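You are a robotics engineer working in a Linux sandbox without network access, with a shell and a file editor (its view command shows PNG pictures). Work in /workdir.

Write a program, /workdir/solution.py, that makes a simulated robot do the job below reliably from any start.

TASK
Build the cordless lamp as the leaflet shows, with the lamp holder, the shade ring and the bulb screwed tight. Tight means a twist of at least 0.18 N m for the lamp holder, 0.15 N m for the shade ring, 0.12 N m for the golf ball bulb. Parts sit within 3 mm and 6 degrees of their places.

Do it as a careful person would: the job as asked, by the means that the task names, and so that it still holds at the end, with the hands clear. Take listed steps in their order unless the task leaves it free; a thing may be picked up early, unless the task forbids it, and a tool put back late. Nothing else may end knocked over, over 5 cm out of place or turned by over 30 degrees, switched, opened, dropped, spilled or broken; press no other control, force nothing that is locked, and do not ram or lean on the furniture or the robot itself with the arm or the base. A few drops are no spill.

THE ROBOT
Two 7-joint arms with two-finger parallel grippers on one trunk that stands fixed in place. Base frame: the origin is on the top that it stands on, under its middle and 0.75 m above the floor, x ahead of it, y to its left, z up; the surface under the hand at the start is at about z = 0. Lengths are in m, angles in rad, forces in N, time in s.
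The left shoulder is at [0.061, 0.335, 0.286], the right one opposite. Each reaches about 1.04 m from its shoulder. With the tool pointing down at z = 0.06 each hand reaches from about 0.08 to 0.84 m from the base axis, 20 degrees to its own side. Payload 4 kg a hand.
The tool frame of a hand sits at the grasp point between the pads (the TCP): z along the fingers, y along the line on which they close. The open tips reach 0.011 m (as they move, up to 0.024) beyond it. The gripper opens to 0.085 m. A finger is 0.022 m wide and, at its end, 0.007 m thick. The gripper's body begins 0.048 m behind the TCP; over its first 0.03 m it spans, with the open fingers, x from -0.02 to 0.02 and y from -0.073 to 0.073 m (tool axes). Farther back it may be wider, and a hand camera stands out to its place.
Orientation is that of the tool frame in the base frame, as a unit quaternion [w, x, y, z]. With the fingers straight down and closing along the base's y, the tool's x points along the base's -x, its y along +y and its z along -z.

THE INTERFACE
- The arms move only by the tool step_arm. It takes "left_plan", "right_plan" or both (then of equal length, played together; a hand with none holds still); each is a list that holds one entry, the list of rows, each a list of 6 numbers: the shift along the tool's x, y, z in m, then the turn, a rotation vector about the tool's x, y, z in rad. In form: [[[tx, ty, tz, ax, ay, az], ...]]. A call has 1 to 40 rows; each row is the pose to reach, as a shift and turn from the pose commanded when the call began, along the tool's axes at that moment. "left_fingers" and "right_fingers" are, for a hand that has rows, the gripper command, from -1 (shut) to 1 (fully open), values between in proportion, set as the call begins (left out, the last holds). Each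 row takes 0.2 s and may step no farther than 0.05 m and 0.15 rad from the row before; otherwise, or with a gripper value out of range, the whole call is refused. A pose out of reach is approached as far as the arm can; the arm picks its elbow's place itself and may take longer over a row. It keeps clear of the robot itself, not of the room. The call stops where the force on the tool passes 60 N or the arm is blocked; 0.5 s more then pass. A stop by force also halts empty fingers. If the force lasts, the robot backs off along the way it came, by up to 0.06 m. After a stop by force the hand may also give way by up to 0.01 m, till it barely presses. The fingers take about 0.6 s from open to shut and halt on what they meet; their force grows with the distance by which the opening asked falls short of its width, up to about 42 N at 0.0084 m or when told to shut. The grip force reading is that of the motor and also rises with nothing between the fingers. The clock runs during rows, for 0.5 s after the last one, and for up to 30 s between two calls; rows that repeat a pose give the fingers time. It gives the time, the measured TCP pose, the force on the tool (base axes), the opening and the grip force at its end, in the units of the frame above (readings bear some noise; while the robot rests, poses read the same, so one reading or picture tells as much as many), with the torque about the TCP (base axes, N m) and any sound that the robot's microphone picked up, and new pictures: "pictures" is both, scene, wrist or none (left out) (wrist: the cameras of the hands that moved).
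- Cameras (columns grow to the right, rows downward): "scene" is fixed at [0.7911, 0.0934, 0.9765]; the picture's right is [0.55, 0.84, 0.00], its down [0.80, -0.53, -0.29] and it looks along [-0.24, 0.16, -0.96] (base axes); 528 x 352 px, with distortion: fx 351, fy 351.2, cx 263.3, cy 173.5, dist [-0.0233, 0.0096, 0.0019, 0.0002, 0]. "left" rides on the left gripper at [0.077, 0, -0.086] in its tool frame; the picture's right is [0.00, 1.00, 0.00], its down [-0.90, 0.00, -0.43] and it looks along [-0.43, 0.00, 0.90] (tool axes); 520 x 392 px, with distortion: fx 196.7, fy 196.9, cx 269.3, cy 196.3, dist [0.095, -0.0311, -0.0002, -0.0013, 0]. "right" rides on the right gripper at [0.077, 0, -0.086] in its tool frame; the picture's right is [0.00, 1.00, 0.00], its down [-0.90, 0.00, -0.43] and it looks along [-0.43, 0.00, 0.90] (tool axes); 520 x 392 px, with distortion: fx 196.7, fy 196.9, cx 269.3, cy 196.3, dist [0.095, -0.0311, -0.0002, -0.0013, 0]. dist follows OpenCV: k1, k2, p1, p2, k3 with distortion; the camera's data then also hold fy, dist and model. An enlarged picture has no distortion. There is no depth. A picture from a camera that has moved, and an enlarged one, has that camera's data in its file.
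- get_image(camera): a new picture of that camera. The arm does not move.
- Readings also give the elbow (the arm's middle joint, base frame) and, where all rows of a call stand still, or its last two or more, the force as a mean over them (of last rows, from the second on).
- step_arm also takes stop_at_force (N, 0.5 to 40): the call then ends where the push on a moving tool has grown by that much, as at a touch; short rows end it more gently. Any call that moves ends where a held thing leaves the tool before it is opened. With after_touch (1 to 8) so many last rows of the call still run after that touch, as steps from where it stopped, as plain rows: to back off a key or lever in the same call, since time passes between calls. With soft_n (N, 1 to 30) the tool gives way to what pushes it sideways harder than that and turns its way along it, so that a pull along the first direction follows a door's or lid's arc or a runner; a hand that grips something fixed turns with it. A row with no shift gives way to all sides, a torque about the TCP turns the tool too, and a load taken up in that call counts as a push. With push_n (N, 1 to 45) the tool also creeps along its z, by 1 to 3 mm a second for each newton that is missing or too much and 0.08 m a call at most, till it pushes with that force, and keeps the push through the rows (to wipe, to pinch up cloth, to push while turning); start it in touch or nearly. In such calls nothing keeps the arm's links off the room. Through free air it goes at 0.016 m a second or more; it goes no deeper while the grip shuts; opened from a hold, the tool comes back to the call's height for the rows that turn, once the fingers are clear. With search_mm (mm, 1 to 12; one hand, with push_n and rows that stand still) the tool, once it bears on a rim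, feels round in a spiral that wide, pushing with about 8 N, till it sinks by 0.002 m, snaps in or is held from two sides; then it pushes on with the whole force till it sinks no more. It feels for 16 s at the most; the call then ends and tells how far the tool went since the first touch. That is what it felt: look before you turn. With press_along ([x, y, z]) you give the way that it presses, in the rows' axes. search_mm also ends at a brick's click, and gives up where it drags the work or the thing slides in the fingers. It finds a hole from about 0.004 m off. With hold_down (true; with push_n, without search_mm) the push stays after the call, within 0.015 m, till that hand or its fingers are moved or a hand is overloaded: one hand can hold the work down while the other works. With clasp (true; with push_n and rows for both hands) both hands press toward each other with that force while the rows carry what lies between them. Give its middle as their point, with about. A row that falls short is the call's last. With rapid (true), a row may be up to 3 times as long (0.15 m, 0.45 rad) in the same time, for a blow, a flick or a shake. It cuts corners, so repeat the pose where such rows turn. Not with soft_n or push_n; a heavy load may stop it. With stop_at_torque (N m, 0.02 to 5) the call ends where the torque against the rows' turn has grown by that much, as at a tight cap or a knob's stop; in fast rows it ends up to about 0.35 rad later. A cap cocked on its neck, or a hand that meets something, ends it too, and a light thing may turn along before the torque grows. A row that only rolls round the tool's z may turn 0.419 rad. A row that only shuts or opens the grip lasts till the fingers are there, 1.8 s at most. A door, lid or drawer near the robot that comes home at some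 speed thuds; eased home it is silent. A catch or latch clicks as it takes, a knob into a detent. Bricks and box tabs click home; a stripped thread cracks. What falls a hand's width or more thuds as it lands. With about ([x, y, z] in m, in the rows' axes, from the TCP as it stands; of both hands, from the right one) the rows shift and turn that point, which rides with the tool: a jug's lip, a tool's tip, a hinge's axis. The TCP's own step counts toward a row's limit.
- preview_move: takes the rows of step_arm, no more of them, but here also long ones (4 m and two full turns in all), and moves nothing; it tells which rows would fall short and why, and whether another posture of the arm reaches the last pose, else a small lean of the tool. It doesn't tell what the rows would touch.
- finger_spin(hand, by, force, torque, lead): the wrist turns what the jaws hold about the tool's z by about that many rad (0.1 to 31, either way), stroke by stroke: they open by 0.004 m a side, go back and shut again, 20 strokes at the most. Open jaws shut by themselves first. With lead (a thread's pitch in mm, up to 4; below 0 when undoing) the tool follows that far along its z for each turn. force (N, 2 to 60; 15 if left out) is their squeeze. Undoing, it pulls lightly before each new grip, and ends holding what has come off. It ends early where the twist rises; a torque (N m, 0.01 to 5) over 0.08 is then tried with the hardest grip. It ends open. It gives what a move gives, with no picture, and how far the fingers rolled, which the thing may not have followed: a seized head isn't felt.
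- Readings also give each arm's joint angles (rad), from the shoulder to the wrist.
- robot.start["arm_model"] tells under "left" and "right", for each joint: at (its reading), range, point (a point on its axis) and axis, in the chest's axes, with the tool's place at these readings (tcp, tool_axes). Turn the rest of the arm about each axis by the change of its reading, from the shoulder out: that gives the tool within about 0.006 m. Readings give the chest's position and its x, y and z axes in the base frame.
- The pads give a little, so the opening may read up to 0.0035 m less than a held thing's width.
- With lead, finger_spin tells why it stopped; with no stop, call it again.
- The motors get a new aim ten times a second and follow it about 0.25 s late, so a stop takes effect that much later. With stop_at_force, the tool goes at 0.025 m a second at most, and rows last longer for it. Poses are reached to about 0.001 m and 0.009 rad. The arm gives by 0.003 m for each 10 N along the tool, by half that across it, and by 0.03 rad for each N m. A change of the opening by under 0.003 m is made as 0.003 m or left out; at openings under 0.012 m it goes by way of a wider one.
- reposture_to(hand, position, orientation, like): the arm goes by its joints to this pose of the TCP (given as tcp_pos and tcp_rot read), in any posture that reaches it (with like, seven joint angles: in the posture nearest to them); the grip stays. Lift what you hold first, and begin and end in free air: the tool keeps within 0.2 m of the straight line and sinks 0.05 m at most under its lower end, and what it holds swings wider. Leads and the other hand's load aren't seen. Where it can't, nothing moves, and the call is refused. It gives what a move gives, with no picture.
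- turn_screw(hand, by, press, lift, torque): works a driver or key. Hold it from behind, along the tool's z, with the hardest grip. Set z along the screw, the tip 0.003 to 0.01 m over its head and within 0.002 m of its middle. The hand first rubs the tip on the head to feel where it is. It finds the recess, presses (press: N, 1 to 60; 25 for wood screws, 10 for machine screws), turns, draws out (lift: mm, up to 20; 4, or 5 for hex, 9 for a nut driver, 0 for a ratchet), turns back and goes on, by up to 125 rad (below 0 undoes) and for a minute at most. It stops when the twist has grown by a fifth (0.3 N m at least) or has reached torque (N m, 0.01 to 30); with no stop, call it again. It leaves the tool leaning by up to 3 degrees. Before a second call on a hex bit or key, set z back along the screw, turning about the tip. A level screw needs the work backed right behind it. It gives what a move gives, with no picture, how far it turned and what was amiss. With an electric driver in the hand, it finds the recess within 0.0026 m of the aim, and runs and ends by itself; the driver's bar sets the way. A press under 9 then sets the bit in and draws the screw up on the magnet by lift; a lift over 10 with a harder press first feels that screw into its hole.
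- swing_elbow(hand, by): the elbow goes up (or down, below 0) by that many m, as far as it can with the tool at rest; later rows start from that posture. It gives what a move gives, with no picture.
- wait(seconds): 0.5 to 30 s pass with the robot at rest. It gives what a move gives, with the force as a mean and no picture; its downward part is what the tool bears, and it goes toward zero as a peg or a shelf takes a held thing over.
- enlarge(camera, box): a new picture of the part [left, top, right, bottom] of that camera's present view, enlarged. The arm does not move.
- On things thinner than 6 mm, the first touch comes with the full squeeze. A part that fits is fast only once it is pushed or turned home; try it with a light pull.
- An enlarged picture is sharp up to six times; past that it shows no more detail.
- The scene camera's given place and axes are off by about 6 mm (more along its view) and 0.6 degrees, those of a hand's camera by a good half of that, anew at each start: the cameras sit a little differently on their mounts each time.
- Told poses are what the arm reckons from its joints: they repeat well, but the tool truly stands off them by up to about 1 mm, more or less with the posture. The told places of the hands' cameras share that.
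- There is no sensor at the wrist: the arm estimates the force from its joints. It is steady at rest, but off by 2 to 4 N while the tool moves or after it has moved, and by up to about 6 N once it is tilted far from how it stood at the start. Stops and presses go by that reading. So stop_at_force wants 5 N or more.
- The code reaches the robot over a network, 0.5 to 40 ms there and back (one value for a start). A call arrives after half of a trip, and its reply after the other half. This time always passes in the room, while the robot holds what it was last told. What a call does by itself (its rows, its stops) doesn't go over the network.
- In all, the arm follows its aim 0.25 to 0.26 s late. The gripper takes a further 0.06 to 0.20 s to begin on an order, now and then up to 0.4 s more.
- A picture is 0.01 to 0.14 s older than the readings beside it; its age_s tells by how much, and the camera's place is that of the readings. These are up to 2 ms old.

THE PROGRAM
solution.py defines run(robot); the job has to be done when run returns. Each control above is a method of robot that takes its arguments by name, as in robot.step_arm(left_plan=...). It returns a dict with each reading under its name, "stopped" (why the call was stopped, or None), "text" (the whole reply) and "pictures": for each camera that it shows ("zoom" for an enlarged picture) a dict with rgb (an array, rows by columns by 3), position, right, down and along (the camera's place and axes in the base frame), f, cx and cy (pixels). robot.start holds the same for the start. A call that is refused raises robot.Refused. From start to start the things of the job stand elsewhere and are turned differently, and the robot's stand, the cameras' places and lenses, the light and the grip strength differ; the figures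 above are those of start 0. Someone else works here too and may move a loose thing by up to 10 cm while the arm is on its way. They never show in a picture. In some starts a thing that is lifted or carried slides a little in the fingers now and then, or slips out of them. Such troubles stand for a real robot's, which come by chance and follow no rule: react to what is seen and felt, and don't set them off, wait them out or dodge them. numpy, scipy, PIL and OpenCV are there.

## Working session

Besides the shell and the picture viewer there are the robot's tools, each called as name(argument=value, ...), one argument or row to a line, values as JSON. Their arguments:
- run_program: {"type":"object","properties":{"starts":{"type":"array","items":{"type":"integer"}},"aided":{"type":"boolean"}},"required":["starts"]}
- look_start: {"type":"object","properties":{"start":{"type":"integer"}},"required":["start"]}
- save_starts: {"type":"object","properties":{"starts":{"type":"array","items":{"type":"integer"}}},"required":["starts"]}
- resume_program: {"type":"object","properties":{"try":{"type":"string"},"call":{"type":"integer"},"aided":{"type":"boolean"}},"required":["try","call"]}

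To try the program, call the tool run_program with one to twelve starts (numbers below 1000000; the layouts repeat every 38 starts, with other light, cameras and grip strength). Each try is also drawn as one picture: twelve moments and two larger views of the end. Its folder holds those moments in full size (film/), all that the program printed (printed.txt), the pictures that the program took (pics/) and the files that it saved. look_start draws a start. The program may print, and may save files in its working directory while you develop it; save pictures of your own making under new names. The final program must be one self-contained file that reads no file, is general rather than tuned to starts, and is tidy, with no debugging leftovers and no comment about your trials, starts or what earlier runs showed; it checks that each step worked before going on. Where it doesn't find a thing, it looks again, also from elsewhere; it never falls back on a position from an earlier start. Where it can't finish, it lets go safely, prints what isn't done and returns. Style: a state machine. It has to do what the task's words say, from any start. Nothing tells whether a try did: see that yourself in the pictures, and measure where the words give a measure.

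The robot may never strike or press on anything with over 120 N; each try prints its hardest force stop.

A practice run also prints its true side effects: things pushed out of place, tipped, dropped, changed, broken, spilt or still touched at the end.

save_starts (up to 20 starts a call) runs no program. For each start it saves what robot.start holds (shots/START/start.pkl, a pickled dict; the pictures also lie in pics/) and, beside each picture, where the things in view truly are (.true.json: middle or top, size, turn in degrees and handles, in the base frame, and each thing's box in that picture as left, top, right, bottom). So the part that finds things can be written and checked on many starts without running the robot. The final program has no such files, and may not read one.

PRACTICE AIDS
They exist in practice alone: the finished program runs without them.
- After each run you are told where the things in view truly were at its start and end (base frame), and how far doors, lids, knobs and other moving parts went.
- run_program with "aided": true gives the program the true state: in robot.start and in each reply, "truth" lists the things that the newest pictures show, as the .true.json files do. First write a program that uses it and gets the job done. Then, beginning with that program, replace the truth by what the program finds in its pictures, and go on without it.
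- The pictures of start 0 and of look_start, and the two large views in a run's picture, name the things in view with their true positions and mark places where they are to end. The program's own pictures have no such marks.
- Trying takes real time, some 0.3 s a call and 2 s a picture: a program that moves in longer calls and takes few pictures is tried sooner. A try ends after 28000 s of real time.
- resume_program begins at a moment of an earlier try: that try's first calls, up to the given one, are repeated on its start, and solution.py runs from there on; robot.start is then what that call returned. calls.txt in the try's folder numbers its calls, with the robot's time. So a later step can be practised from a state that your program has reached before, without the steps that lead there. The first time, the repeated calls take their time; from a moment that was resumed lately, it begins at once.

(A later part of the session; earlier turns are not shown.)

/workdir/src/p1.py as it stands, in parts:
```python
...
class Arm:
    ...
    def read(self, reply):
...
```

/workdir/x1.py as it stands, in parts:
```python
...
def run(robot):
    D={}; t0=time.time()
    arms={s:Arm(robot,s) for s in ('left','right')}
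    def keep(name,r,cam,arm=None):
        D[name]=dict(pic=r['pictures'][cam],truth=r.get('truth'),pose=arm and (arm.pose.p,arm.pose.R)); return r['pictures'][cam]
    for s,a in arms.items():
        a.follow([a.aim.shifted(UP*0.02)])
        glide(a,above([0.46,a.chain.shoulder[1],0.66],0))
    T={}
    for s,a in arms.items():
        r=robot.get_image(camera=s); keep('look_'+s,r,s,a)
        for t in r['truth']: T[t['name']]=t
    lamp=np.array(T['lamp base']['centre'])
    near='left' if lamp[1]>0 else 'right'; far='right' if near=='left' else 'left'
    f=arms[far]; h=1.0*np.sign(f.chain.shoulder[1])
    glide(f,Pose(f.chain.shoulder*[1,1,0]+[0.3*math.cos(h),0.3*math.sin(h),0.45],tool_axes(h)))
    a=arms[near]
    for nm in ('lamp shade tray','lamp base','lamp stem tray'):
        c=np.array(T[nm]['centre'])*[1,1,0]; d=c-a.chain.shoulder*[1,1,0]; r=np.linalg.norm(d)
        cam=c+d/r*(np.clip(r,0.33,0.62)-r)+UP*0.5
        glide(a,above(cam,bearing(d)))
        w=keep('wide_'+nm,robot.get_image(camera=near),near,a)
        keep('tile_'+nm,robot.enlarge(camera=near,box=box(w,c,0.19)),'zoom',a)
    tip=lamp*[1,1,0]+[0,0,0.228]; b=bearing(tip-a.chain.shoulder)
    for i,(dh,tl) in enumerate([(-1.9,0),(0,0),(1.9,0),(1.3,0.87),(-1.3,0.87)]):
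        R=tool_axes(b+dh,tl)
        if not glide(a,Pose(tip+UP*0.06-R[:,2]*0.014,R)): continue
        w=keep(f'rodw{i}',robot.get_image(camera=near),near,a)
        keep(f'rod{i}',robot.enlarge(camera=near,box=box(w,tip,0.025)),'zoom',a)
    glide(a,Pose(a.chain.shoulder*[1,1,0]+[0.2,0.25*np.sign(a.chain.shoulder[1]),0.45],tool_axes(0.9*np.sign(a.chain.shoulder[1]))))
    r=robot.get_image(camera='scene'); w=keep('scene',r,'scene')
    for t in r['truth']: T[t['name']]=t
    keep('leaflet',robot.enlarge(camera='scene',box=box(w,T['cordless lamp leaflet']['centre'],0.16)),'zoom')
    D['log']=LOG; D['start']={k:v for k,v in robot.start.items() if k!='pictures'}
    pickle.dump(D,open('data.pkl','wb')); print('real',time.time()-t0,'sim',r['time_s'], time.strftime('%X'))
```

run_program(
  starts=[0,12,21,19],
  aided=true,
)

```text
start 0: the program crashed; ended at 18 s after 9 calls; force stops 0; side effects: none; picture: runs/016_start0/film.png
truly, at the start (base frame, m): lamp base middle [0.379, 0.162, 0.114], turned -77.0 degrees; foot collar middle [0.606, 0.118, 0.014], turned 122.0 degrees; large crystal ball middle [0.521, -0.123, 0.031], turned -3.0 degrees; spacer middle [0.654, -0.013, 0.011], turned -53.0 degrees; medium crystal ball middle [0.559, -0.038, 0.027], turned 119.0 degrees; spacer middle [0.442, 0.021, 0.011], turned 122.0 degrees; small crystal ball middle [0.497, 0.049, 0.022], turned -94.0 degrees; neck sleeve middle [0.711, 0.014, 0.017], turned -153.0 degrees; drum shade middle [0.287, 0.378, 0.05], turned 122.0 degrees; lamp holder middle [0.462, 0.393, 0.034], turned 122.0 degrees; shade ring middle [0.371, 0.466, 0.013], turned -161.0 degrees; golf ball bulb middle [0.313, 0.494, 0.022], turned -59.0 degrees; cordless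 lamp leaflet middle [0.196, 0.035, 0.133], turned 121.0 degrees; lamp stem tray middle [0.561, 0.001, 0.008], turned 122.0 degrees; lamp shade tray middle [0.334, 0.408, 0.012], turned 122.0 degrees
truly, at the end (base frame, m): lamp base middle [0.379, 0.162, 0.114], turned -77.0 degrees; foot collar middle [0.606, 0.118, 0.014], turned 122.0 degrees; large crystal ball middle [0.521, -0.123, 0.031], turned -3.0 degrees; spacer middle [0.654, -0.013, 0.011], turned -53.0 degrees; medium crystal ball middle [0.559, -0.038, 0.027], turned 119.0 degrees; spacer middle [0.442, 0.021, 0.011], turned 122.0 degrees; small crystal ball middle [0.497, 0.049, 0.022], turned -94.0 degrees; neck sleeve middle [0.711, 0.014, 0.017], turned -153.0 degrees; drum shade middle [0.287, 0.378, 0.05], turned 122.0 degrees; lamp holder middle [0.462, 0.393, 0.034], turned 122.0 degrees; shade ring middle [0.371, 0.466, 0.013], turned -161.0 degrees; golf ball bulb middle [0.313, 0.494, 0.022], turned -59.0 degrees; parcel label middle [0.464, -0.711, 0.125], turned -148.0 degrees
left True 28 q [ 0.152  0.005  0.176  1.049 -0.007  1.874  0.023] want [-0.023  0.012  0.     1.04  -0.005  1.88   0.021] err [ 0.181 -0.2   -0.138] 3.5 None
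right True 24 q [ 0.459 -0.005  0.482  1.058 -0.005  1.874  0.017] want [-0.019  0.012  0.     1.04  -0.004  1.88   0.017] err [-0.119 -0.2    0.062] 3.1 None
right True 15 q [ 0.119 -0.07   1.044  1.435  0.059  1.744 -0.068] want [-1.001 -0.011 -0.     1.413  0.     1.74   0.001] err [0.309 0.441 0.1  ] 1.8 None
Traceback (most recent call last):
  File "solution.py", line 259, in run
    c=np.array(T[nm]['centre'])*[1,1,0]; d=c-a.chain.shoulder*[1,1,0]; r=np.linalg.norm(d)
               ~^^^^
KeyError: 'lamp shade tray'

start 12: the program crashed; ended at 18 s after 9 calls; force stops 0; side effects: none; picture: runs/016_start12/film.png
truly, at the start (base frame, m): lamp base middle [0.335, -0.301, 0.114], turned -116.0 degrees; foot collar middle [0.356, -0.532, 0.014], turned 46.0 degrees; large crystal ball middle [0.1, -0.478, 0.031], turned 156.0 degrees; spacer middle [0.249, -0.644, 0.011], turned 46.0 degrees; medium crystal ball middle [0.207, -0.562, 0.027], turned -132.0 degrees; spacer middle [0.222, -0.397, 0.011], turned 46.0 degrees; small crystal ball middle [0.473, -0.406, 0.017], turned -150.0 degrees; neck sleeve middle [0.285, -0.616, 0.017], turned 58.0 degrees; drum shade middle [0.529, -0.159, 0.05], turned 50.0 degrees; lamp holder middle [0.596, -0.32, 0.034], turned 50.0 degrees; shade ring middle [0.628, -0.259, 0.013], turned -163.0 degrees; golf ball bulb middle [0.715, -0.172, 0.022], turned -133.0 degrees; teal shorts middle [0.651, 0.102, 0.036], its own corners (two of the hem, then the upper outer ends) [[0.589, 0.098, 0.006], [0.678, 0.031, 0.006], [0.673, 0.003, 0.03], [0.555, 0.071, 0.01]], the middle of its top edge [0.703, 0.034, 0.05], 19% lying open; lamp shade tray middle [0.571, -0.195, 0.012], turned 50.0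 degrees; cordless lamp leaflet middle [0.24, -0.075, 0.133], turned 38.0 degrees; lamp stem tray middle [0.232, -0.517, 0.008], turned 46.0 degrees
truly, at the end (base frame, m): lamp base middle [0.335, -0.301, 0.114], turned -116.0 degrees; foot collar middle [0.356, -0.532, 0.014], turned 46.0 degrees; large crystal ball middle [0.1, -0.478, 0.031], turned 156.0 degrees; spacer middle [0.249, -0.644, 0.011], turned 46.0 degrees; medium crystal ball middle [0.207, -0.562, 0.027], turned -132.0 degrees; spacer middle [0.222, -0.397, 0.011], turned 46.0 degrees; small crystal ball middle [0.473, -0.406, 0.017], turned -150.0 degrees; neck sleeve middle [0.285, -0.616, 0.017], turned 58.0 degrees; drum shade middle [0.529, -0.159, 0.05], turned 50.0 degrees; lamp holder middle [0.596, -0.32, 0.034], turned 50.0 degrees; shade ring middle [0.628, -0.259, 0.013], turned -163.0 degrees; golf ball bulb middle [0.715, -0.172, 0.022], turned -133.0 degrees
left True 23 q [-0.002  0.01   0.019  1.04  -0.003  1.88   0.019] want [-0.022  0.012  0.     1.04  -0.005  1.88   0.02 ] err [0.181 0.019 0.062] 3.1 None
right True 19 q [-0.127  0.01  -0.119  1.044  0.003  1.873  0.017] want [-0.018  0.012  0.     1.04  -0.004  1.88   0.017] err [-0.619  0.917 -0.238] 4.6 None
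left True 11 q [-0.49  -0.028  0.503  1.424  0.012  1.744 -0.005] want [-1.007 -0.01  -0.     1.412  0.     1.74   0.007] err [-0.691 -0.123  0.6  ] 1.4 None
Traceback (most recent call last):
  File "solution.py", line 259, in run
    c=np.array(T[nm]['centre'])*[1,1,0]; d=c-a.chain.shoulder*[1,1,0]; r=np.linalg.norm(d)
               ~^^^^
KeyError: 'lamp shade tray'

start 21: the program crashed; ended at 17 s after 9 calls; force stops 0; side effects: none; picture: runs/016_start21/film.png
truly, at the start (base frame, m): lamp base middle [0.514, -0.324, 0.114], turned 13.0 degrees; foot collar middle [0.574, -0.562, 0.014], turned 50.0 degrees; large crystal ball middle [0.335, -0.519, 0.031], turned 159.0 degrees; spacer middle [0.493, -0.647, 0.011], turned 60.0 degrees; medium crystal ball middle [0.458, -0.572, 0.027], turned -165.0 degrees; spacer middle [0.431, -0.437, 0.011], turned 50.0 degrees; small crystal ball middle [0.519, -0.511, 0.022], turned -7.0 degrees; neck sleeve middle [0.495, -0.708, 0.017], turned 48.0 degrees; drum shade middle [0.693, -0.154, 0.05], turned 55.0 degrees; lamp holder middle [0.774, -0.309, 0.034], turned 55.0 degrees; shade ring middle [0.854, -0.244, 0.013], turned -5.0 degrees; golf ball bulb middle [0.898, -0.175, 0.023], turned -153.0 degrees; lamp stem tray middle [0.449, -0.556, 0.008], turned 50.0 degrees; cordless lamp leaflet middle [0.357, -0.143, 0.133], turned 63.0 degrees
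truly, at the end (base frame, m): lamp base middle [0.514, -0.324, 0.114], turned 13.0 degrees; foot collar middle [0.574, -0.562, 0.014], turned 50.0 degrees; large crystal ball middle [0.335, -0.519, 0.031], turned 159.0 degrees; spacer middle [0.493, -0.647, 0.011], turned 60.0 degrees; medium crystal ball middle [0.458, -0.572, 0.027], turned -165.0 degrees; spacer middle [0.431, -0.437, 0.011], turned 50.0 degrees; small crystal ball middle [0.519, -0.511, 0.022], turned -7.0 degrees; neck sleeve middle [0.495, -0.708, 0.017], turned 48.0 degrees; drum shade middle [0.693, -0.154, 0.05], turned 55.0 degrees; lamp holder middle [0.774, -0.309, 0.034], turned 55.0 degrees; shade ring middle [0.854, -0.244, 0.013], turned -5.0 degrees; golf ball bulb middle [0.898, -0.175, 0.023], turned -153.0 degrees
left True 24 q [ 0.422 -0.005  0.445  1.056 -0.005  1.876  0.017] want [-0.018  0.013  0.     1.038 -0.004  1.88   0.017] err [-1.019  0.3    0.262] 3.3 None
right True 25 q [-0.154  0.014 -0.136  1.037  0.     1.878  0.016] want [-0.023  0.013  0.     1.038 -0.005  1.88   0.021] err [ 0.181 -0.2    0.062] 3.2 None
left True 15 q [ 0.056 -0.066  0.99   1.44   0.058  1.74  -0.059] want [-1.001 -0.011 -0.     1.412 -0.     1.74   0.001] err [-0.591 -0.241 -0.4  ] 1.7 None
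Traceback (most recent call last):
  File "solution.py", line 259, in run
    c=np.array(T[nm]['centre'])*[1,1,0]; d=c-a.chain.shoulder*[1,1,0]; r=np.linalg.norm(d)
               ~^^^^
KeyError: 'lamp shade tray'

start 19: the program crashed; ended at 17 s after 9 calls; force stops 0; side effects: none; picture: runs/016_start19/film.png
truly, at the start (base frame, m): lamp base middle [0.416, 0.288, 0.114], turned -137.0 degrees; foot collar middle [0.635, 0.292, 0.014], turned 144.0 degrees; large crystal ball middle [0.771, 0.117, 0.027], turned -40.0 degrees; spacer middle [0.76, 0.201, 0.011], turned 144.0 degrees; medium crystal ball middle [0.648, 0.052, 0.027], turned 179.0 degrees; spacer middle [0.518, 0.142, 0.011], turned 144.0 degrees; small crystal ball middle [0.51, 0.373, 0.017], turned -47.0 degrees; neck sleeve middle [0.82, 0.187, 0.012], turned -106.0 degrees; drum shade middle [0.203, 0.447, 0.05], turned -119.0 degrees; lamp holder middle [0.394, 0.491, 0.034], turned 142.0 degrees; shade ring middle [0.354, 0.567, 0.013], turned -62.0 degrees; golf ball bulb middle [0.268, 0.589, 0.032], turned 142.0 degrees; storm peg middle [0.81, -0.529, 0.243], turned -135.0 degrees; parcel label middle [0.811, -0.53, 0.125], turned -126.0 degrees; storm peg middle [0.859, -0.565, 0.243], turned -120.0 degrees; lamp shade tray middle [0.27, 0.461, 0.012], turned 142.0 degrees
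truly, at the end (base frame, m): lamp base middle [0.416, 0.288, 0.114], turned -137.0 degrees; foot collar middle [0.635, 0.292, 0.014], turned 144.0 degrees; large crystal ball middle [0.771, 0.117, 0.027], turned -40.0 degrees; spacer middle [0.76, 0.201, 0.011], turned 144.0 degrees; medium crystal ball middle [0.648, 0.052, 0.027], turned 179.0 degrees; spacer middle [0.518, 0.142, 0.011], turned 144.0 degrees; small crystal ball middle [0.51, 0.373, 0.017], turned -47.0 degrees; neck sleeve middle [0.82, 0.187, 0.012], turned -106.0 degrees; drum shade middle [0.203, 0.447, 0.05], turned -119.0 degrees; lamp holder middle [0.394, 0.491, 0.034], turned 142.0 degrees; shade ring middle [0.354, 0.567, 0.013], turned -62.0 degrees; golf ball bulb middle [0.268, 0.589, 0.032], turned 142.0 degrees
left True 24 q [-0.195  0.019 -0.183  1.037  0.003  1.878  0.019] want [-0.022  0.012  0.     1.039 -0.005  1.88   0.02 ] err [ 0.481 -0.417 -0.938] 3.2 None
right True 26 q [ 0.264  0.005  0.293  1.045 -0.009  1.88   0.021] want [-0.023  0.011  0.     1.04  -0.005  1.88   0.021] err [0.781 0.282 0.462] 3.4 None
right True 13 q [-0.234 -0.04   0.749  1.431  0.023  1.742 -0.017] want [-1.01  -0.011  0.     1.413 -0.     1.74   0.009] err [-0.391  0.223  0.3  ] 1.6 None
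Traceback (most recent call last):
  File "solution.py", line 259, in run
    c=np.array(T[nm]['centre'])*[1,1,0]; d=c-a.chain.shoulder*[1,1,0]; r=np.linalg.norm(d)
               ~^^^^
KeyError: 'lamp shade tray'
```

```bash
cd /workdir && ls -la --time-style=full-iso runs/016_start*/printed.txt runs/016_start*/solution.py && python3 - <<'E'
s=open('x1.py').read()
s=s.replace("    T={}\n","    T={t['name']:t for t in robot.start['truth']}\n")
s=s.replace("c=np.array(T[nm]['centre'])*[1,1,0];","c=np.array(T.get(nm,T['drum shade' if 'shade' in nm else 'medium crystal ball'])['centre'])*[1,1,0];")
s=s.replace("[0.46,a.chain.shoulder[1],0.66]","[0.52,a.chain.shoulder[1],0.62]")
s=s.replace("[0.3*math.cos(h),0.3*math.sin(h),0.45]","[0.36*math.cos(h),0.36*math.sin(h),0.40]")
s=s.replace("[0.2,0.25*np.sign(a.chain.shoulder[1]),0.45]","[0.22,0.28*np.sign(a.chain.shoulder[1]),0.40]")
s=s.replace("T['cordless lamp leaflet']['centre']","T.get('cordless lamp leaflet',{'centre':[0.25,0,0.13]})['centre']")
open('x1.py','w').write(s)
E
cat src/p0.py src/p1.py x1.py > solution.py
```

```text
-rw-r--r-- 1 agent agent   904 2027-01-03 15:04:00.914206808 +0000 runs/016_start0/printed.txt
-rw-r--r-- 1 agent agent 12335 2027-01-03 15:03:47.902425487 +0000 runs/016_start0/solution.py
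-rw-r--r-- 1 agent agent   903 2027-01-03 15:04:01.470206783 +0000 runs/016_start12/printed.txt
-rw-r--r-- 1 agent agent 12335 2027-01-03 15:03:47.816136003 +0000 runs/016_start12/solution.py
-rw-r--r-- 1 agent agent   904 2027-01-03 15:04:00.630206821 +0000 runs/016_start19/printed.txt
-rw-r--r-- 1 agent agent 12335 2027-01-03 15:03:48.223499583 +0000 runs/016_start19/solution.py
-rw-r--r-- 1 agent agent   906 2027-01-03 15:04:00.574206823 +0000 runs/016_start21/printed.txt
-rw-r--r-- 1 agent agent 12335 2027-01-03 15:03:47.670169285 +0000 runs/016_start21/solution.py
```

run_program(
  starts=[0,12,21,19],
  aided=true,
)

```text
start 0: the program crashed; ended at 59 s after 37 calls; force stops 0; side effects: none; picture: runs/017_start0/film.png
truly, at the start (base frame, m): lamp base middle [0.379, 0.162, 0.114], turned -77.0 degrees; foot collar middle [0.606, 0.118, 0.014], turned 122.0 degrees; large crystal ball middle [0.521, -0.123, 0.031], turned -3.0 degrees; spacer middle [0.654, -0.013, 0.011], turned -53.0 degrees; medium crystal ball middle [0.559, -0.038, 0.027], turned 119.0 degrees; spacer middle [0.442, 0.021, 0.011], turned 122.0 degrees; small crystal ball middle [0.497, 0.049, 0.022], turned -94.0 degrees; neck sleeve middle [0.711, 0.014, 0.017], turned -153.0 degrees; drum shade middle [0.287, 0.378, 0.05], turned 122.0 degrees; lamp holder middle [0.462, 0.393, 0.034], turned 122.0 degrees; shade ring middle [0.371, 0.466, 0.013], turned -161.0 degrees; golf ball bulb middle [0.313, 0.494, 0.022], turned -59.0 degrees; cordless lamp leaflet middle [0.196, 0.035, 0.133], turned 121.0 degrees; lamp stem tray middle [0.561, 0.001, 0.008], turned 122.0 degrees; lamp shade tray middle [0.334, 0.408, 0.012], turned 122.0 degrees
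truly, at the end (base frame, m): lamp base middle [0.379, 0.162, 0.114], turned -77.0 degrees; foot collar middle [0.606, 0.118, 0.014], turned 122.0 degrees; large crystal ball middle [0.521, -0.123, 0.031], turned -3.0 degrees; spacer middle [0.654, -0.013, 0.011], turned -53.0 degrees; medium crystal ball middle [0.559, -0.038, 0.027], turned 119.0 degrees; spacer middle [0.442, 0.021, 0.011], turned 122.0 degrees; small crystal ball middle [0.497, 0.049, 0.022], turned -94.0 degrees; neck sleeve middle [0.711, 0.014, 0.017], turned -153.0 degrees; drum shade middle [0.287, 0.378, 0.05], turned 122.0 degrees; lamp holder middle [0.462, 0.393, 0.034], turned 122.0 degrees; shade ring middle [0.371, 0.466, 0.013], turned -161.0 degrees; golf ball bulb middle [0.313, 0.494, 0.022], turned -59.0 degrees; storm peg middle [0.463, -0.71, 0.243], turned -157.0 degrees; peg tray middle [0.511, -0.786, 0.237], turned -148.0 degrees; parcel label middle [0.464, -0.711, 0.125], turned -148.0 degrees; teal shorts middle [0.065, 0.56, 0.036], its own corners (two of the hem, then the upper outer ends) [[0.053, 0.499, 0.006], [0.14, 0.569, 0.006], [0.166, 0.557, 0.03], [0.071, 0.46, 0.01]], the middle of its top edge [0.144, 0.594, 0.05], 19% lying open
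left True 28 q [ 0.094  0.105  0.136  1.084 -0.021  1.74   0.031] want [-0.019  0.112  0.     1.073 -0.004  1.747  0.018] err [-0.019 -0.4   -0.138] 3.4 None
right True 24 q [ 0.476  0.113  0.611  1.087 -0.099  1.754  0.098] want [-0.016  0.111  0.     1.073 -0.003  1.747  0.015] err [ 0.281 -0.2   -0.038] 3.1 None
right True 15 q [-0.136  0.162  1.054  1.456 -0.143  1.606  0.18 ] want [-1.001  0.121 -0.     1.431  0.     1.589  0.001] err [-0.509  0.73   0.6  ] 1.8 None
left True 8 q [-0.023 -0.264  0.185  1.798  0.058  1.389 -0.059] want [-0.286 -0.248  0.002  1.791 -0.005  1.389  0.028] err [-0.8    0.002  0.462] 1.1 None
left True 5 q [ 0.278 -0.176 -0.152  1.735 -0.04   1.374  0.077] want [ 0.474 -0.181  0.002  1.743 -0.005  1.369  0.028] err [-0.037 -0.498  0.062] 1.3 None
left True 7 q [ 0.454  0.415 -0.211  1.061  0.093  1.466 -0.049] want [ 0.576  0.401 -0.     1.076 -0.003  1.454  0.014] err [0.283 0.681 1.162] 1.3 None
left True 20 q [ 0.047  0.175 -0.517  1.707  0.094  1.283  1.817] want [0.481 0.142 0.    1.722 0.    1.277 1.919] err [0.2 0.4 0.8] 2.3 None
left True 18 q [ 0.239  0.155 -0.286  1.714  0.047  1.278 -0.038] want [0.481 0.142 0.    1.722 0.    1.277 0.018] err [-0.4 -0.7 -0. ] 2.4 None
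left True 19 q [ 0.407  0.145 -0.086  1.717  0.01   1.279 -1.901] want [ 0.482  0.142  0.     1.722  0.     1.277 -1.882] err [ 0.1 -0.4  0.3] 2.2 None
left True 8 q [ 0.97   0.319 -0.255  1.913  0.841  1.475 -2.363] want [ 1.18   0.303  0.017  1.92   0.793  1.409 -2.301] err [-0.247 -0.622  0.172] 1.4 None
left True 47 q [-0.82   0.459 -0.867  1.878 -0.541  1.215  2.033] want [-0.208  0.317 -0.018  1.901 -0.777  1.429  2.313] err [-0.329 -0.621  0.472] 5.4 None
left True 21 q [-0.934  0.113 -0.021  1.438  0.     1.592  0.016] want [-0.914  0.111  0.     1.442  0.     1.588  0.014] err [-0.1 -0.3  0.5] 3.0 None
Traceback (most recent call last):
  File "solution.py", line 275, in run
    pickle.dump(D,open('data.pkl','wb')); print('real',time.time()-t0,'sim',r['time_s'], time.strftime('%X'))
                                                                            ~^^^^^^^^^^
KeyError: 'time_s'

start 12: the program crashed; ended at 59 s after 37 calls; force stops 0; side effects: none; picture: runs/017_start12/film.png
truly, at the start (base frame, m): lamp base middle [0.335, -0.301, 0.114], turned -116.0 degrees; foot collar middle [0.356, -0.532, 0.014], turned 46.0 degrees; large crystal ball middle [0.1, -0.478, 0.031], turned 156.0 degrees; spacer middle [0.249, -0.644, 0.011], turned 46.0 degrees; medium crystal ball middle [0.207, -0.562, 0.027], turned -132.0 degrees; spacer middle [0.222, -0.397, 0.011], turned 46.0 degrees; small crystal ball middle [0.473, -0.406, 0.017], turned -150.0 degrees; neck sleeve middle [0.285, -0.616, 0.017], turned 58.0 degrees; drum shade middle [0.529, -0.159, 0.05], turned 50.0 degrees; lamp holder middle [0.596, -0.32, 0.034], turned 50.0 degrees; shade ring middle [0.628, -0.259, 0.013], turned -163.0 degrees; golf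 ball bulb middle [0.715, -0.172, 0.022], turned -133.0 degrees; teal shorts middle [0.651, 0.102, 0.036], its own corners (two of the hem, then the upper outer ends) [[0.589, 0.098, 0.006], [0.678, 0.031, 0.006], [0.673, 0.003, 0.03], [0.555, 0.071, 0.01]], the middle of its top edge [0.703, 0.034, 0.05], 19% lying open; lamp shade tray middle [0.571, -0.195, 0.012], turned 50.0 degrees; cordless lamp leaflet middle [0.24, -0.075, 0.133], turned 38.0 degrees; lamp stem tray middle [0.232, -0.517, 0.008], turned 46.0 degrees
truly, at the end (base frame, m): lamp base middle [0.335, -0.301, 0.114], turned -116.0 degrees; foot collar middle [0.356, -0.532, 0.014], turned 46.0 degrees; large crystal ball middle [0.1, -0.478, 0.031], turned 156.0 degrees; spacer middle [0.249, -0.644, 0.011], turned 46.0 degrees; medium crystal ball middle [0.207, -0.562, 0.027], turned -132.0 degrees; spacer middle [0.222, -0.397, 0.011], turned 46.0 degrees; small crystal ball middle [0.473, -0.406, 0.017], turned -150.0 degrees; neck sleeve middle [0.285, -0.616, 0.017], turned 58.0 degrees; drum shade middle [0.529, -0.159, 0.05], turned 50.0 degrees; lamp holder middle [0.596, -0.32, 0.034], turned 50.0 degrees; shade ring middle [0.628, -0.259, 0.013], turned -163.0 degrees; golf ball bulb middle [0.715, -0.172, 0.022], turned -133.0 degrees; lamp stem tray middle [0.232, -0.517, 0.008], turned 46.0 degrees
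left True 23 q [ 0.01   0.113  0.035  1.066 -0.01   1.752  0.024] want [-0.019  0.112  0.     1.073 -0.004  1.748  0.017] err [ 0.381 -0.081  0.962] 3.3 None
right True 19 q [-0.136  0.115 -0.152  1.072  0.023  1.745 -0.005] want [-0.015  0.112  0.     1.072 -0.003  1.748  0.014] err [-0.619  0.617 -0.538] 4.4 None
left True 11 q [-0.579  0.124  0.503  1.435 -0.059  1.6    0.077] want [-1.006  0.122 -0.     1.43   0.     1.59   0.006] err [0.491 0.189 1.8  ] 1.7 None
right True 4 q [ 0.056  0.234 -0.271  1.325  0.075  1.379 -0.054] want [ 0.254  0.221 -0.     1.33  -0.002  1.381  0.01 ] err [-0.199  0.742  0.262] 1.1 None
right True 5 q [-0.124 -0.269 -0.147  1.801 -0.059  1.395  0.101] want [ 0.098 -0.265  0.002  1.802 -0.004  1.395  0.022] err [-0.749  0.936 -0.338] 0.9 None
right True 8 q [-0.475 -0.274  0.248  1.803  0.084  1.395 -0.093] want [-0.833 -0.255  0.003  1.795 -0.006  1.391  0.031] err [-0.71  -0.336 -0.238] 1.1 None
right True 18 q [-0.311 -0.049 -0.391  1.922 -0.016  1.265 -1.859] want [ 0.101 -0.056  0.     1.932  0.     1.266 -1.883] err [ 0.   0.1 -0.1] 2.0 None
right True 19 q [-0.215 -0.051 -0.297  1.925 -0.017  1.265  0.042] want [ 0.101 -0.056  0.     1.932  0.     1.266  0.017] err [-0.1  0.4 -0. ] 2.1 None
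right True 19 q [-0.115 -0.052 -0.206  1.929 -0.009  1.262  1.929] want [ 0.101 -0.056  0.     1.932  0.     1.266  1.917] err [ 0.   0.5 -0.3] 2.2 None
right True 7 q [-0.654  0.187  0.099  2.084 -0.7    1.492  2.471] want [-0.747  0.19  -0.007  2.08  -0.692  1.479  2.447] err [-0.263  0.575 -0.128] 1.7 None
right True 50 q [ 0.846  0.185 -0.129  2.091  0.717  1.484 -2.457] want [ 0.96   0.18   0.007  2.093  0.705  1.466 -2.436] err [-0.351  0.295 -0.128] 5.8 None
right True 25 q [-0.445  0.099  0.55   1.464 -0.054  1.593  0.089] want [-0.923  0.101  0.     1.454  0.     1.587  0.023] err [-0.4    0.417  0.6  ] 3.1 None
Traceback (most recent call last):
  File "solution.py", line 275, in run
    pickle.dump(D,open('data.pkl','wb')); print('real',time.time()-t0,'sim',r['time_s'], time.strftime('%X'))
                                                                            ~^^^^^^^^^^
KeyError: 'time_s'

start 21: the program crashed; ended at 54 s after 36 calls; force stops 0; side effects: none; picture: runs/017_start21/film.png
truly, at the start (base frame, m): lamp base middle [0.514, -0.324, 0.114], turned 13.0 degrees; foot collar middle [0.574, -0.562, 0.014], turned 50.0 degrees; large crystal ball middle [0.335, -0.519, 0.031], turned 159.0 degrees; spacer middle [0.493, -0.647, 0.011], turned 60.0 degrees; medium crystal ball middle [0.458, -0.572, 0.027], turned -165.0 degrees; spacer middle [0.431, -0.437, 0.011], turned 50.0 degrees; small crystal ball middle [0.519, -0.511, 0.022], turned -7.0 degrees; neck sleeve middle [0.495, -0.708, 0.017], turned 48.0 degrees; drum shade middle [0.693, -0.154, 0.05], turned 55.0 degrees; lamp holder middle [0.774, -0.309, 0.034], turned 55.0 degrees; shade ring middle [0.854, -0.244, 0.013], turned -5.0 degrees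; golf ball bulb middle [0.898, -0.175, 0.023], turned -153.0 degrees; lamp stem tray middle [0.449, -0.556, 0.008], turned 50.0 degrees; cordless lamp leaflet middle [0.357, -0.143, 0.133], turned 63.0 degrees
truly, at the end (base frame, m): lamp base middle [0.513, -0.324, 0.114], turned 12.0 degrees; foot collar middle [0.574, -0.562, 0.014], turned 50.0 degrees; large crystal ball middle [0.335, -0.519, 0.031], turned 159.0 degrees; spacer middle [0.493, -0.647, 0.011], turned 60.0 degrees; medium crystal ball middle [0.458, -0.572, 0.027], turned -165.0 degrees; spacer middle [0.431, -0.437, 0.011], turned 50.0 degrees; small crystal ball middle [0.519, -0.511, 0.022], turned -7.0 degrees; neck sleeve middle [0.495, -0.708, 0.017], turned 48.0 degrees; drum shade middle [0.693, -0.154, 0.05], turned 55.0 degrees; lamp holder middle [0.774, -0.309, 0.034], turned 55.0 degrees; shade ring middle [0.854, -0.244, 0.013], turned -5.0 degrees; golf ball bulb middle [0.898, -0.175, 0.023], turned -153.0 degrees; lamp stem tray middle [0.449, -0.556, 0.008], turned 50.0 degrees
left True 24 q [ 0.438  0.112  0.555  1.086 -0.082  1.754  0.082] want [-0.015  0.113  0.     1.071 -0.003  1.748  0.014] err [-0.319  0.6    0.062] 3.2 None
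right True 25 q [-0.171  0.12  -0.185  1.066  0.023  1.749 -0.002] want [-0.019  0.113  0.     1.071 -0.004  1.748  0.018] err [ 0.081  0.    -0.238] 3.1 None
left True 15 q [-0.175  0.155  1.007  1.459 -0.136  1.602  0.169] want [-1.001  0.122 -0.     1.43  -0.     1.59   0.   ] err [-0.909 -0.43  -0.8  ] 1.8 None
right True 5 q [ 0.101  0.471 -0.318  0.993  0.164  1.487 -0.089] want [ 0.266  0.45  -0.     1.    -0.002  1.482  0.012] err [ 0.277  0.017 -0.338] 1.3 None
right True 6 q [-0.192  0.044 -0.209  1.541  0.009  1.34   0.009] want [ 0.005  0.043  0.     1.539 -0.004  1.349  0.02 ] err [-0.036 -0.091 -0.038] 0.9 None
right True 4 q [-0.468  0.033  0.073  1.55  -0.009  1.353  0.03 ] want [-0.534  0.033  0.     1.55  -0.004  1.349  0.021] err [-0.235 -0.615  0.162] 1.1 None
right True 20 q [ 0.056  0.356  0.065  1.438 -0.023  1.347 -1.869] want [ 0.01   0.358  0.     1.432  0.     1.351 -1.886] err [-0.3  0.5 -0.8] 2.3 None
right True 19 q [-0.202  0.38  -0.319  1.422  0.122  1.358 -0.099] want [0.01  0.358 0.    1.432 0.    1.352 0.014] err [ 0.   0.1 -0.3] 2.2 None
right True 21 q [-0.469  0.456 -0.754  1.417  0.312  1.388  1.634] want [0.011 0.358 0.    1.432 0.    1.351 1.914] err [-0.1 -0.6 -0.4] 2.4 None
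right True 12 q [-1.093  0.644 -0.899  1.632 -0.419  1.157  1.805] want [-0.561  0.47  -0.033  1.652 -0.823  1.409  2.162] err [-0.192  0.078  0.272] 1.6 None
right True 40 q [ 0.764  0.463  0.297  1.676  0.744  1.312 -2.068] want [ 0.586  0.457  0.033  1.671  0.835  1.39  -2.152] err [0.615 0.263 0.072] 4.8 None
right True 21 q [-0.487  0.105  0.503  1.457 -0.051  1.593  0.084] want [-0.921  0.107  0.     1.447  0.     1.588  0.021] err [-0.1  0.   0.3] 2.6 None
Traceback (most recent call last):
  File "solution.py", line 275, in run
    pickle.dump(D,open('data.pkl','wb')); print('real',time.time()-t0,'sim',r['time_s'], time.strftime('%X'))
                                                                            ~^^^^^^^^^^
KeyError: 'time_s'

start 19: the program crashed; ended at 58 s after 37 calls; force stops 0; side effects: none; picture: runs/017_start19/film.png
truly, at the start (base frame, m): lamp base middle [0.416, 0.288, 0.114], turned -137.0 degrees; foot collar middle [0.635, 0.292, 0.014], turned 144.0 degrees; large crystal ball middle [0.771, 0.117, 0.027], turned -40.0 degrees; spacer middle [0.76, 0.201, 0.011], turned 144.0 degrees; medium crystal ball middle [0.648, 0.052, 0.027], turned 179.0 degrees; spacer middle [0.518, 0.142, 0.011], turned 144.0 degrees; small crystal ball middle [0.51, 0.373, 0.017], turned -47.0 degrees; neck sleeve middle [0.82, 0.187, 0.012], turned -106.0 degrees; drum shade middle [0.203, 0.447, 0.05], turned -119.0 degrees; lamp holder middle [0.394, 0.491, 0.034], turned 142.0 degrees; shade ring middle [0.354, 0.567, 0.013], turned -62.0 degrees; golf ball bulb middle [0.268, 0.589, 0.032], turned 142.0 degrees; storm peg middle [0.81, -0.529, 0.243], turned -135.0 degrees; parcel label middle [0.811, -0.53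, 0.125], turned -126.0 degrees; storm peg middle [0.859, -0.565, 0.243], turned -120.0 degrees; lamp shade tray middle [0.27, 0.461, 0.012], turned 142.0 degrees
truly, at the end (base frame, m): lamp base middle [0.416, 0.288, 0.114], turned -137.0 degrees; foot collar middle [0.635, 0.292, 0.014], turned 144.0 degrees; large crystal ball middle [0.771, 0.117, 0.027], turned -40.0 degrees; spacer middle [0.76, 0.201, 0.011], turned 144.0 degrees; medium crystal ball middle [0.648, 0.052, 0.027], turned 179.0 degrees; spacer middle [0.518, 0.142, 0.011], turned 144.0 degrees; small crystal ball middle [0.51, 0.373, 0.017], turned -47.0 degrees; neck sleeve middle [0.82, 0.187, 0.012], turned -106.0 degrees; drum shade middle [0.203, 0.447, 0.05], turned -119.0 degrees; lamp holder middle [0.394, 0.491, 0.034], turned 142.0 degrees; shade ring middle [0.354, 0.567, 0.013], turned -62.0 degrees; golf ball bulb middle [0.268, 0.589, 0.032], turned 142.0 degrees; lamp shade tray middle [0.27, 0.461, 0.012], turned 142.0 degrees
left True 24 q [-0.202  0.119 -0.23   1.07   0.035  1.745 -0.017] want [-0.018  0.112  0.     1.072 -0.004  1.748  0.017] err [-0.519 -0.417 -0.438] 3.0 None
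right True 26 q [ 0.202  0.112  0.269  1.073 -0.04   1.754  0.054] want [-0.02   0.111  0.     1.073 -0.004  1.747  0.018] err [0.081 0.382 0.362] 3.3 None
right True 13 q [-0.414  0.131  0.709  1.447 -0.087  1.599  0.112] want [-1.008  0.121 -0.     1.431 -0.     1.59   0.008] err [-1.009 -0.189  0.5  ] 1.6 None
left True 8 q [-0.532 -0.258  0.028  1.801  0.     1.384  0.024] want [-0.564 -0.254  0.003  1.795 -0.006  1.391  0.032] err [ 0.121  0.043 -0.838] 1.1 None
left True 7 q [-0.248 -0.183 -0.272  1.737 -0.072  1.377  0.11 ] want [ 0.107 -0.186  0.001  1.747 -0.005  1.371  0.025] err [ 0.297 -0.632 -0.238] 1.1 None
left True 8 q [ 0.229  0.483 -0.412  0.991  0.216  1.496 -0.127] want [ 0.437  0.446 -0.     1.006 -0.002  1.479  0.009] err [-0.306 -1.156 -1.938] 1.1 None
left True 21 q [-0.494  0.199 -0.735  1.71   0.143  1.285  1.756] want [0.114 0.137 0.    1.728 0.    1.277 1.916] err [ 0.   0.  -0.2] 2.4 None
left True 18 q [-0.25   0.164 -0.429  1.717  0.073  1.278 -0.065] want [0.114 0.137 0.    1.728 0.    1.277 0.016] err [-0.3 -0.4 -1. ] 2.1 None
left True 19 q [-0.049  0.148 -0.19   1.721  0.03   1.279 -1.918] want [ 0.114  0.137  0.     1.728  0.     1.277 -1.884] err [ 0.  -0.3 -0.7] 2.2 None
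left True 9 q [ 0.492  0.333 -0.4    1.911  0.862  1.513 -2.398] want [ 0.815  0.3    0.017  1.923  0.79   1.412 -2.304] err [ 0.274 -0.447 -0.128] 1.2 None
left True 48 q [-1.393  0.688 -1.312  1.874 -0.232  1.082  1.691] want [-0.58   0.313 -0.017  1.907 -0.776  1.429  2.315] err [0.603 0.805 0.172] 5.6 None
left True 17 q [-1.285  0.122 -0.421  1.44   0.049  1.587 -0.033] want [-0.922  0.105  0.     1.449  0.     1.588  0.023] err [-0.5   -0.317  0.3  ] 3.9 None
Traceback (most recent call last):
  File "solution.py", line 275, in run
    pickle.dump(D,open('data.pkl','wb')); print('real',time.time()-t0,'sim',r['time_s'], time.strftime('%X'))
                                                                            ~^^^^^^^^^^
KeyError: 'time_s'
```

```bash
cd /workdir && cat > dv.py <<'E'
import pickle,sys,cv2,numpy as np
def sheet(ims,cols,out,scale=1):
    H=max(i.shape[0] for i in ims);W=max(i.shape[1] for i in ims)
    rows=(len(ims)+cols-1)//cols; S=np.zeros((rows*H,cols*W,3),np.uint8)
    for k,i in enumerate(ims):
        if i.ndim==2: i=np.dstack([i]*3)
        S[k//cols*H:k//cols*H+i.shape[0],k%cols*W:k%cols*W+i.shape[1]]=i
    if scale!=1: S=cv2.resize(S,None,fx=scale,fy=scale,interpolation=cv2.INTER_AREA if scale<1 else cv2.INTER_CUBIC)
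    cv2.imwrite(out,S[:,:,::-1])
E
python3 - <<'E'
from dv import *
ims=[]
for s in (0,12,21,19):
    D=pickle.load(open(f'runs/017_start{s}/data.pkl','rb'))
    ims+=[D[k]['pic']['rgb'] for k in ('look_left','look_right','wide_lamp base','leaflet')]
sheet(ims,4,'v/a.png')
ims=[]
for s in (0,12,21,19):
    D=pickle.load(open(f'runs/017_start{s}/data.pkl','rb'))
    ims+=[D[k]['pic']['rgb'] for k in ('tile_lamp shade tray','tile_lamp base','tile_lamp stem tray','rod3')]
sheet(ims,4,'v/b.png')
E
```

```text
(no output)
```

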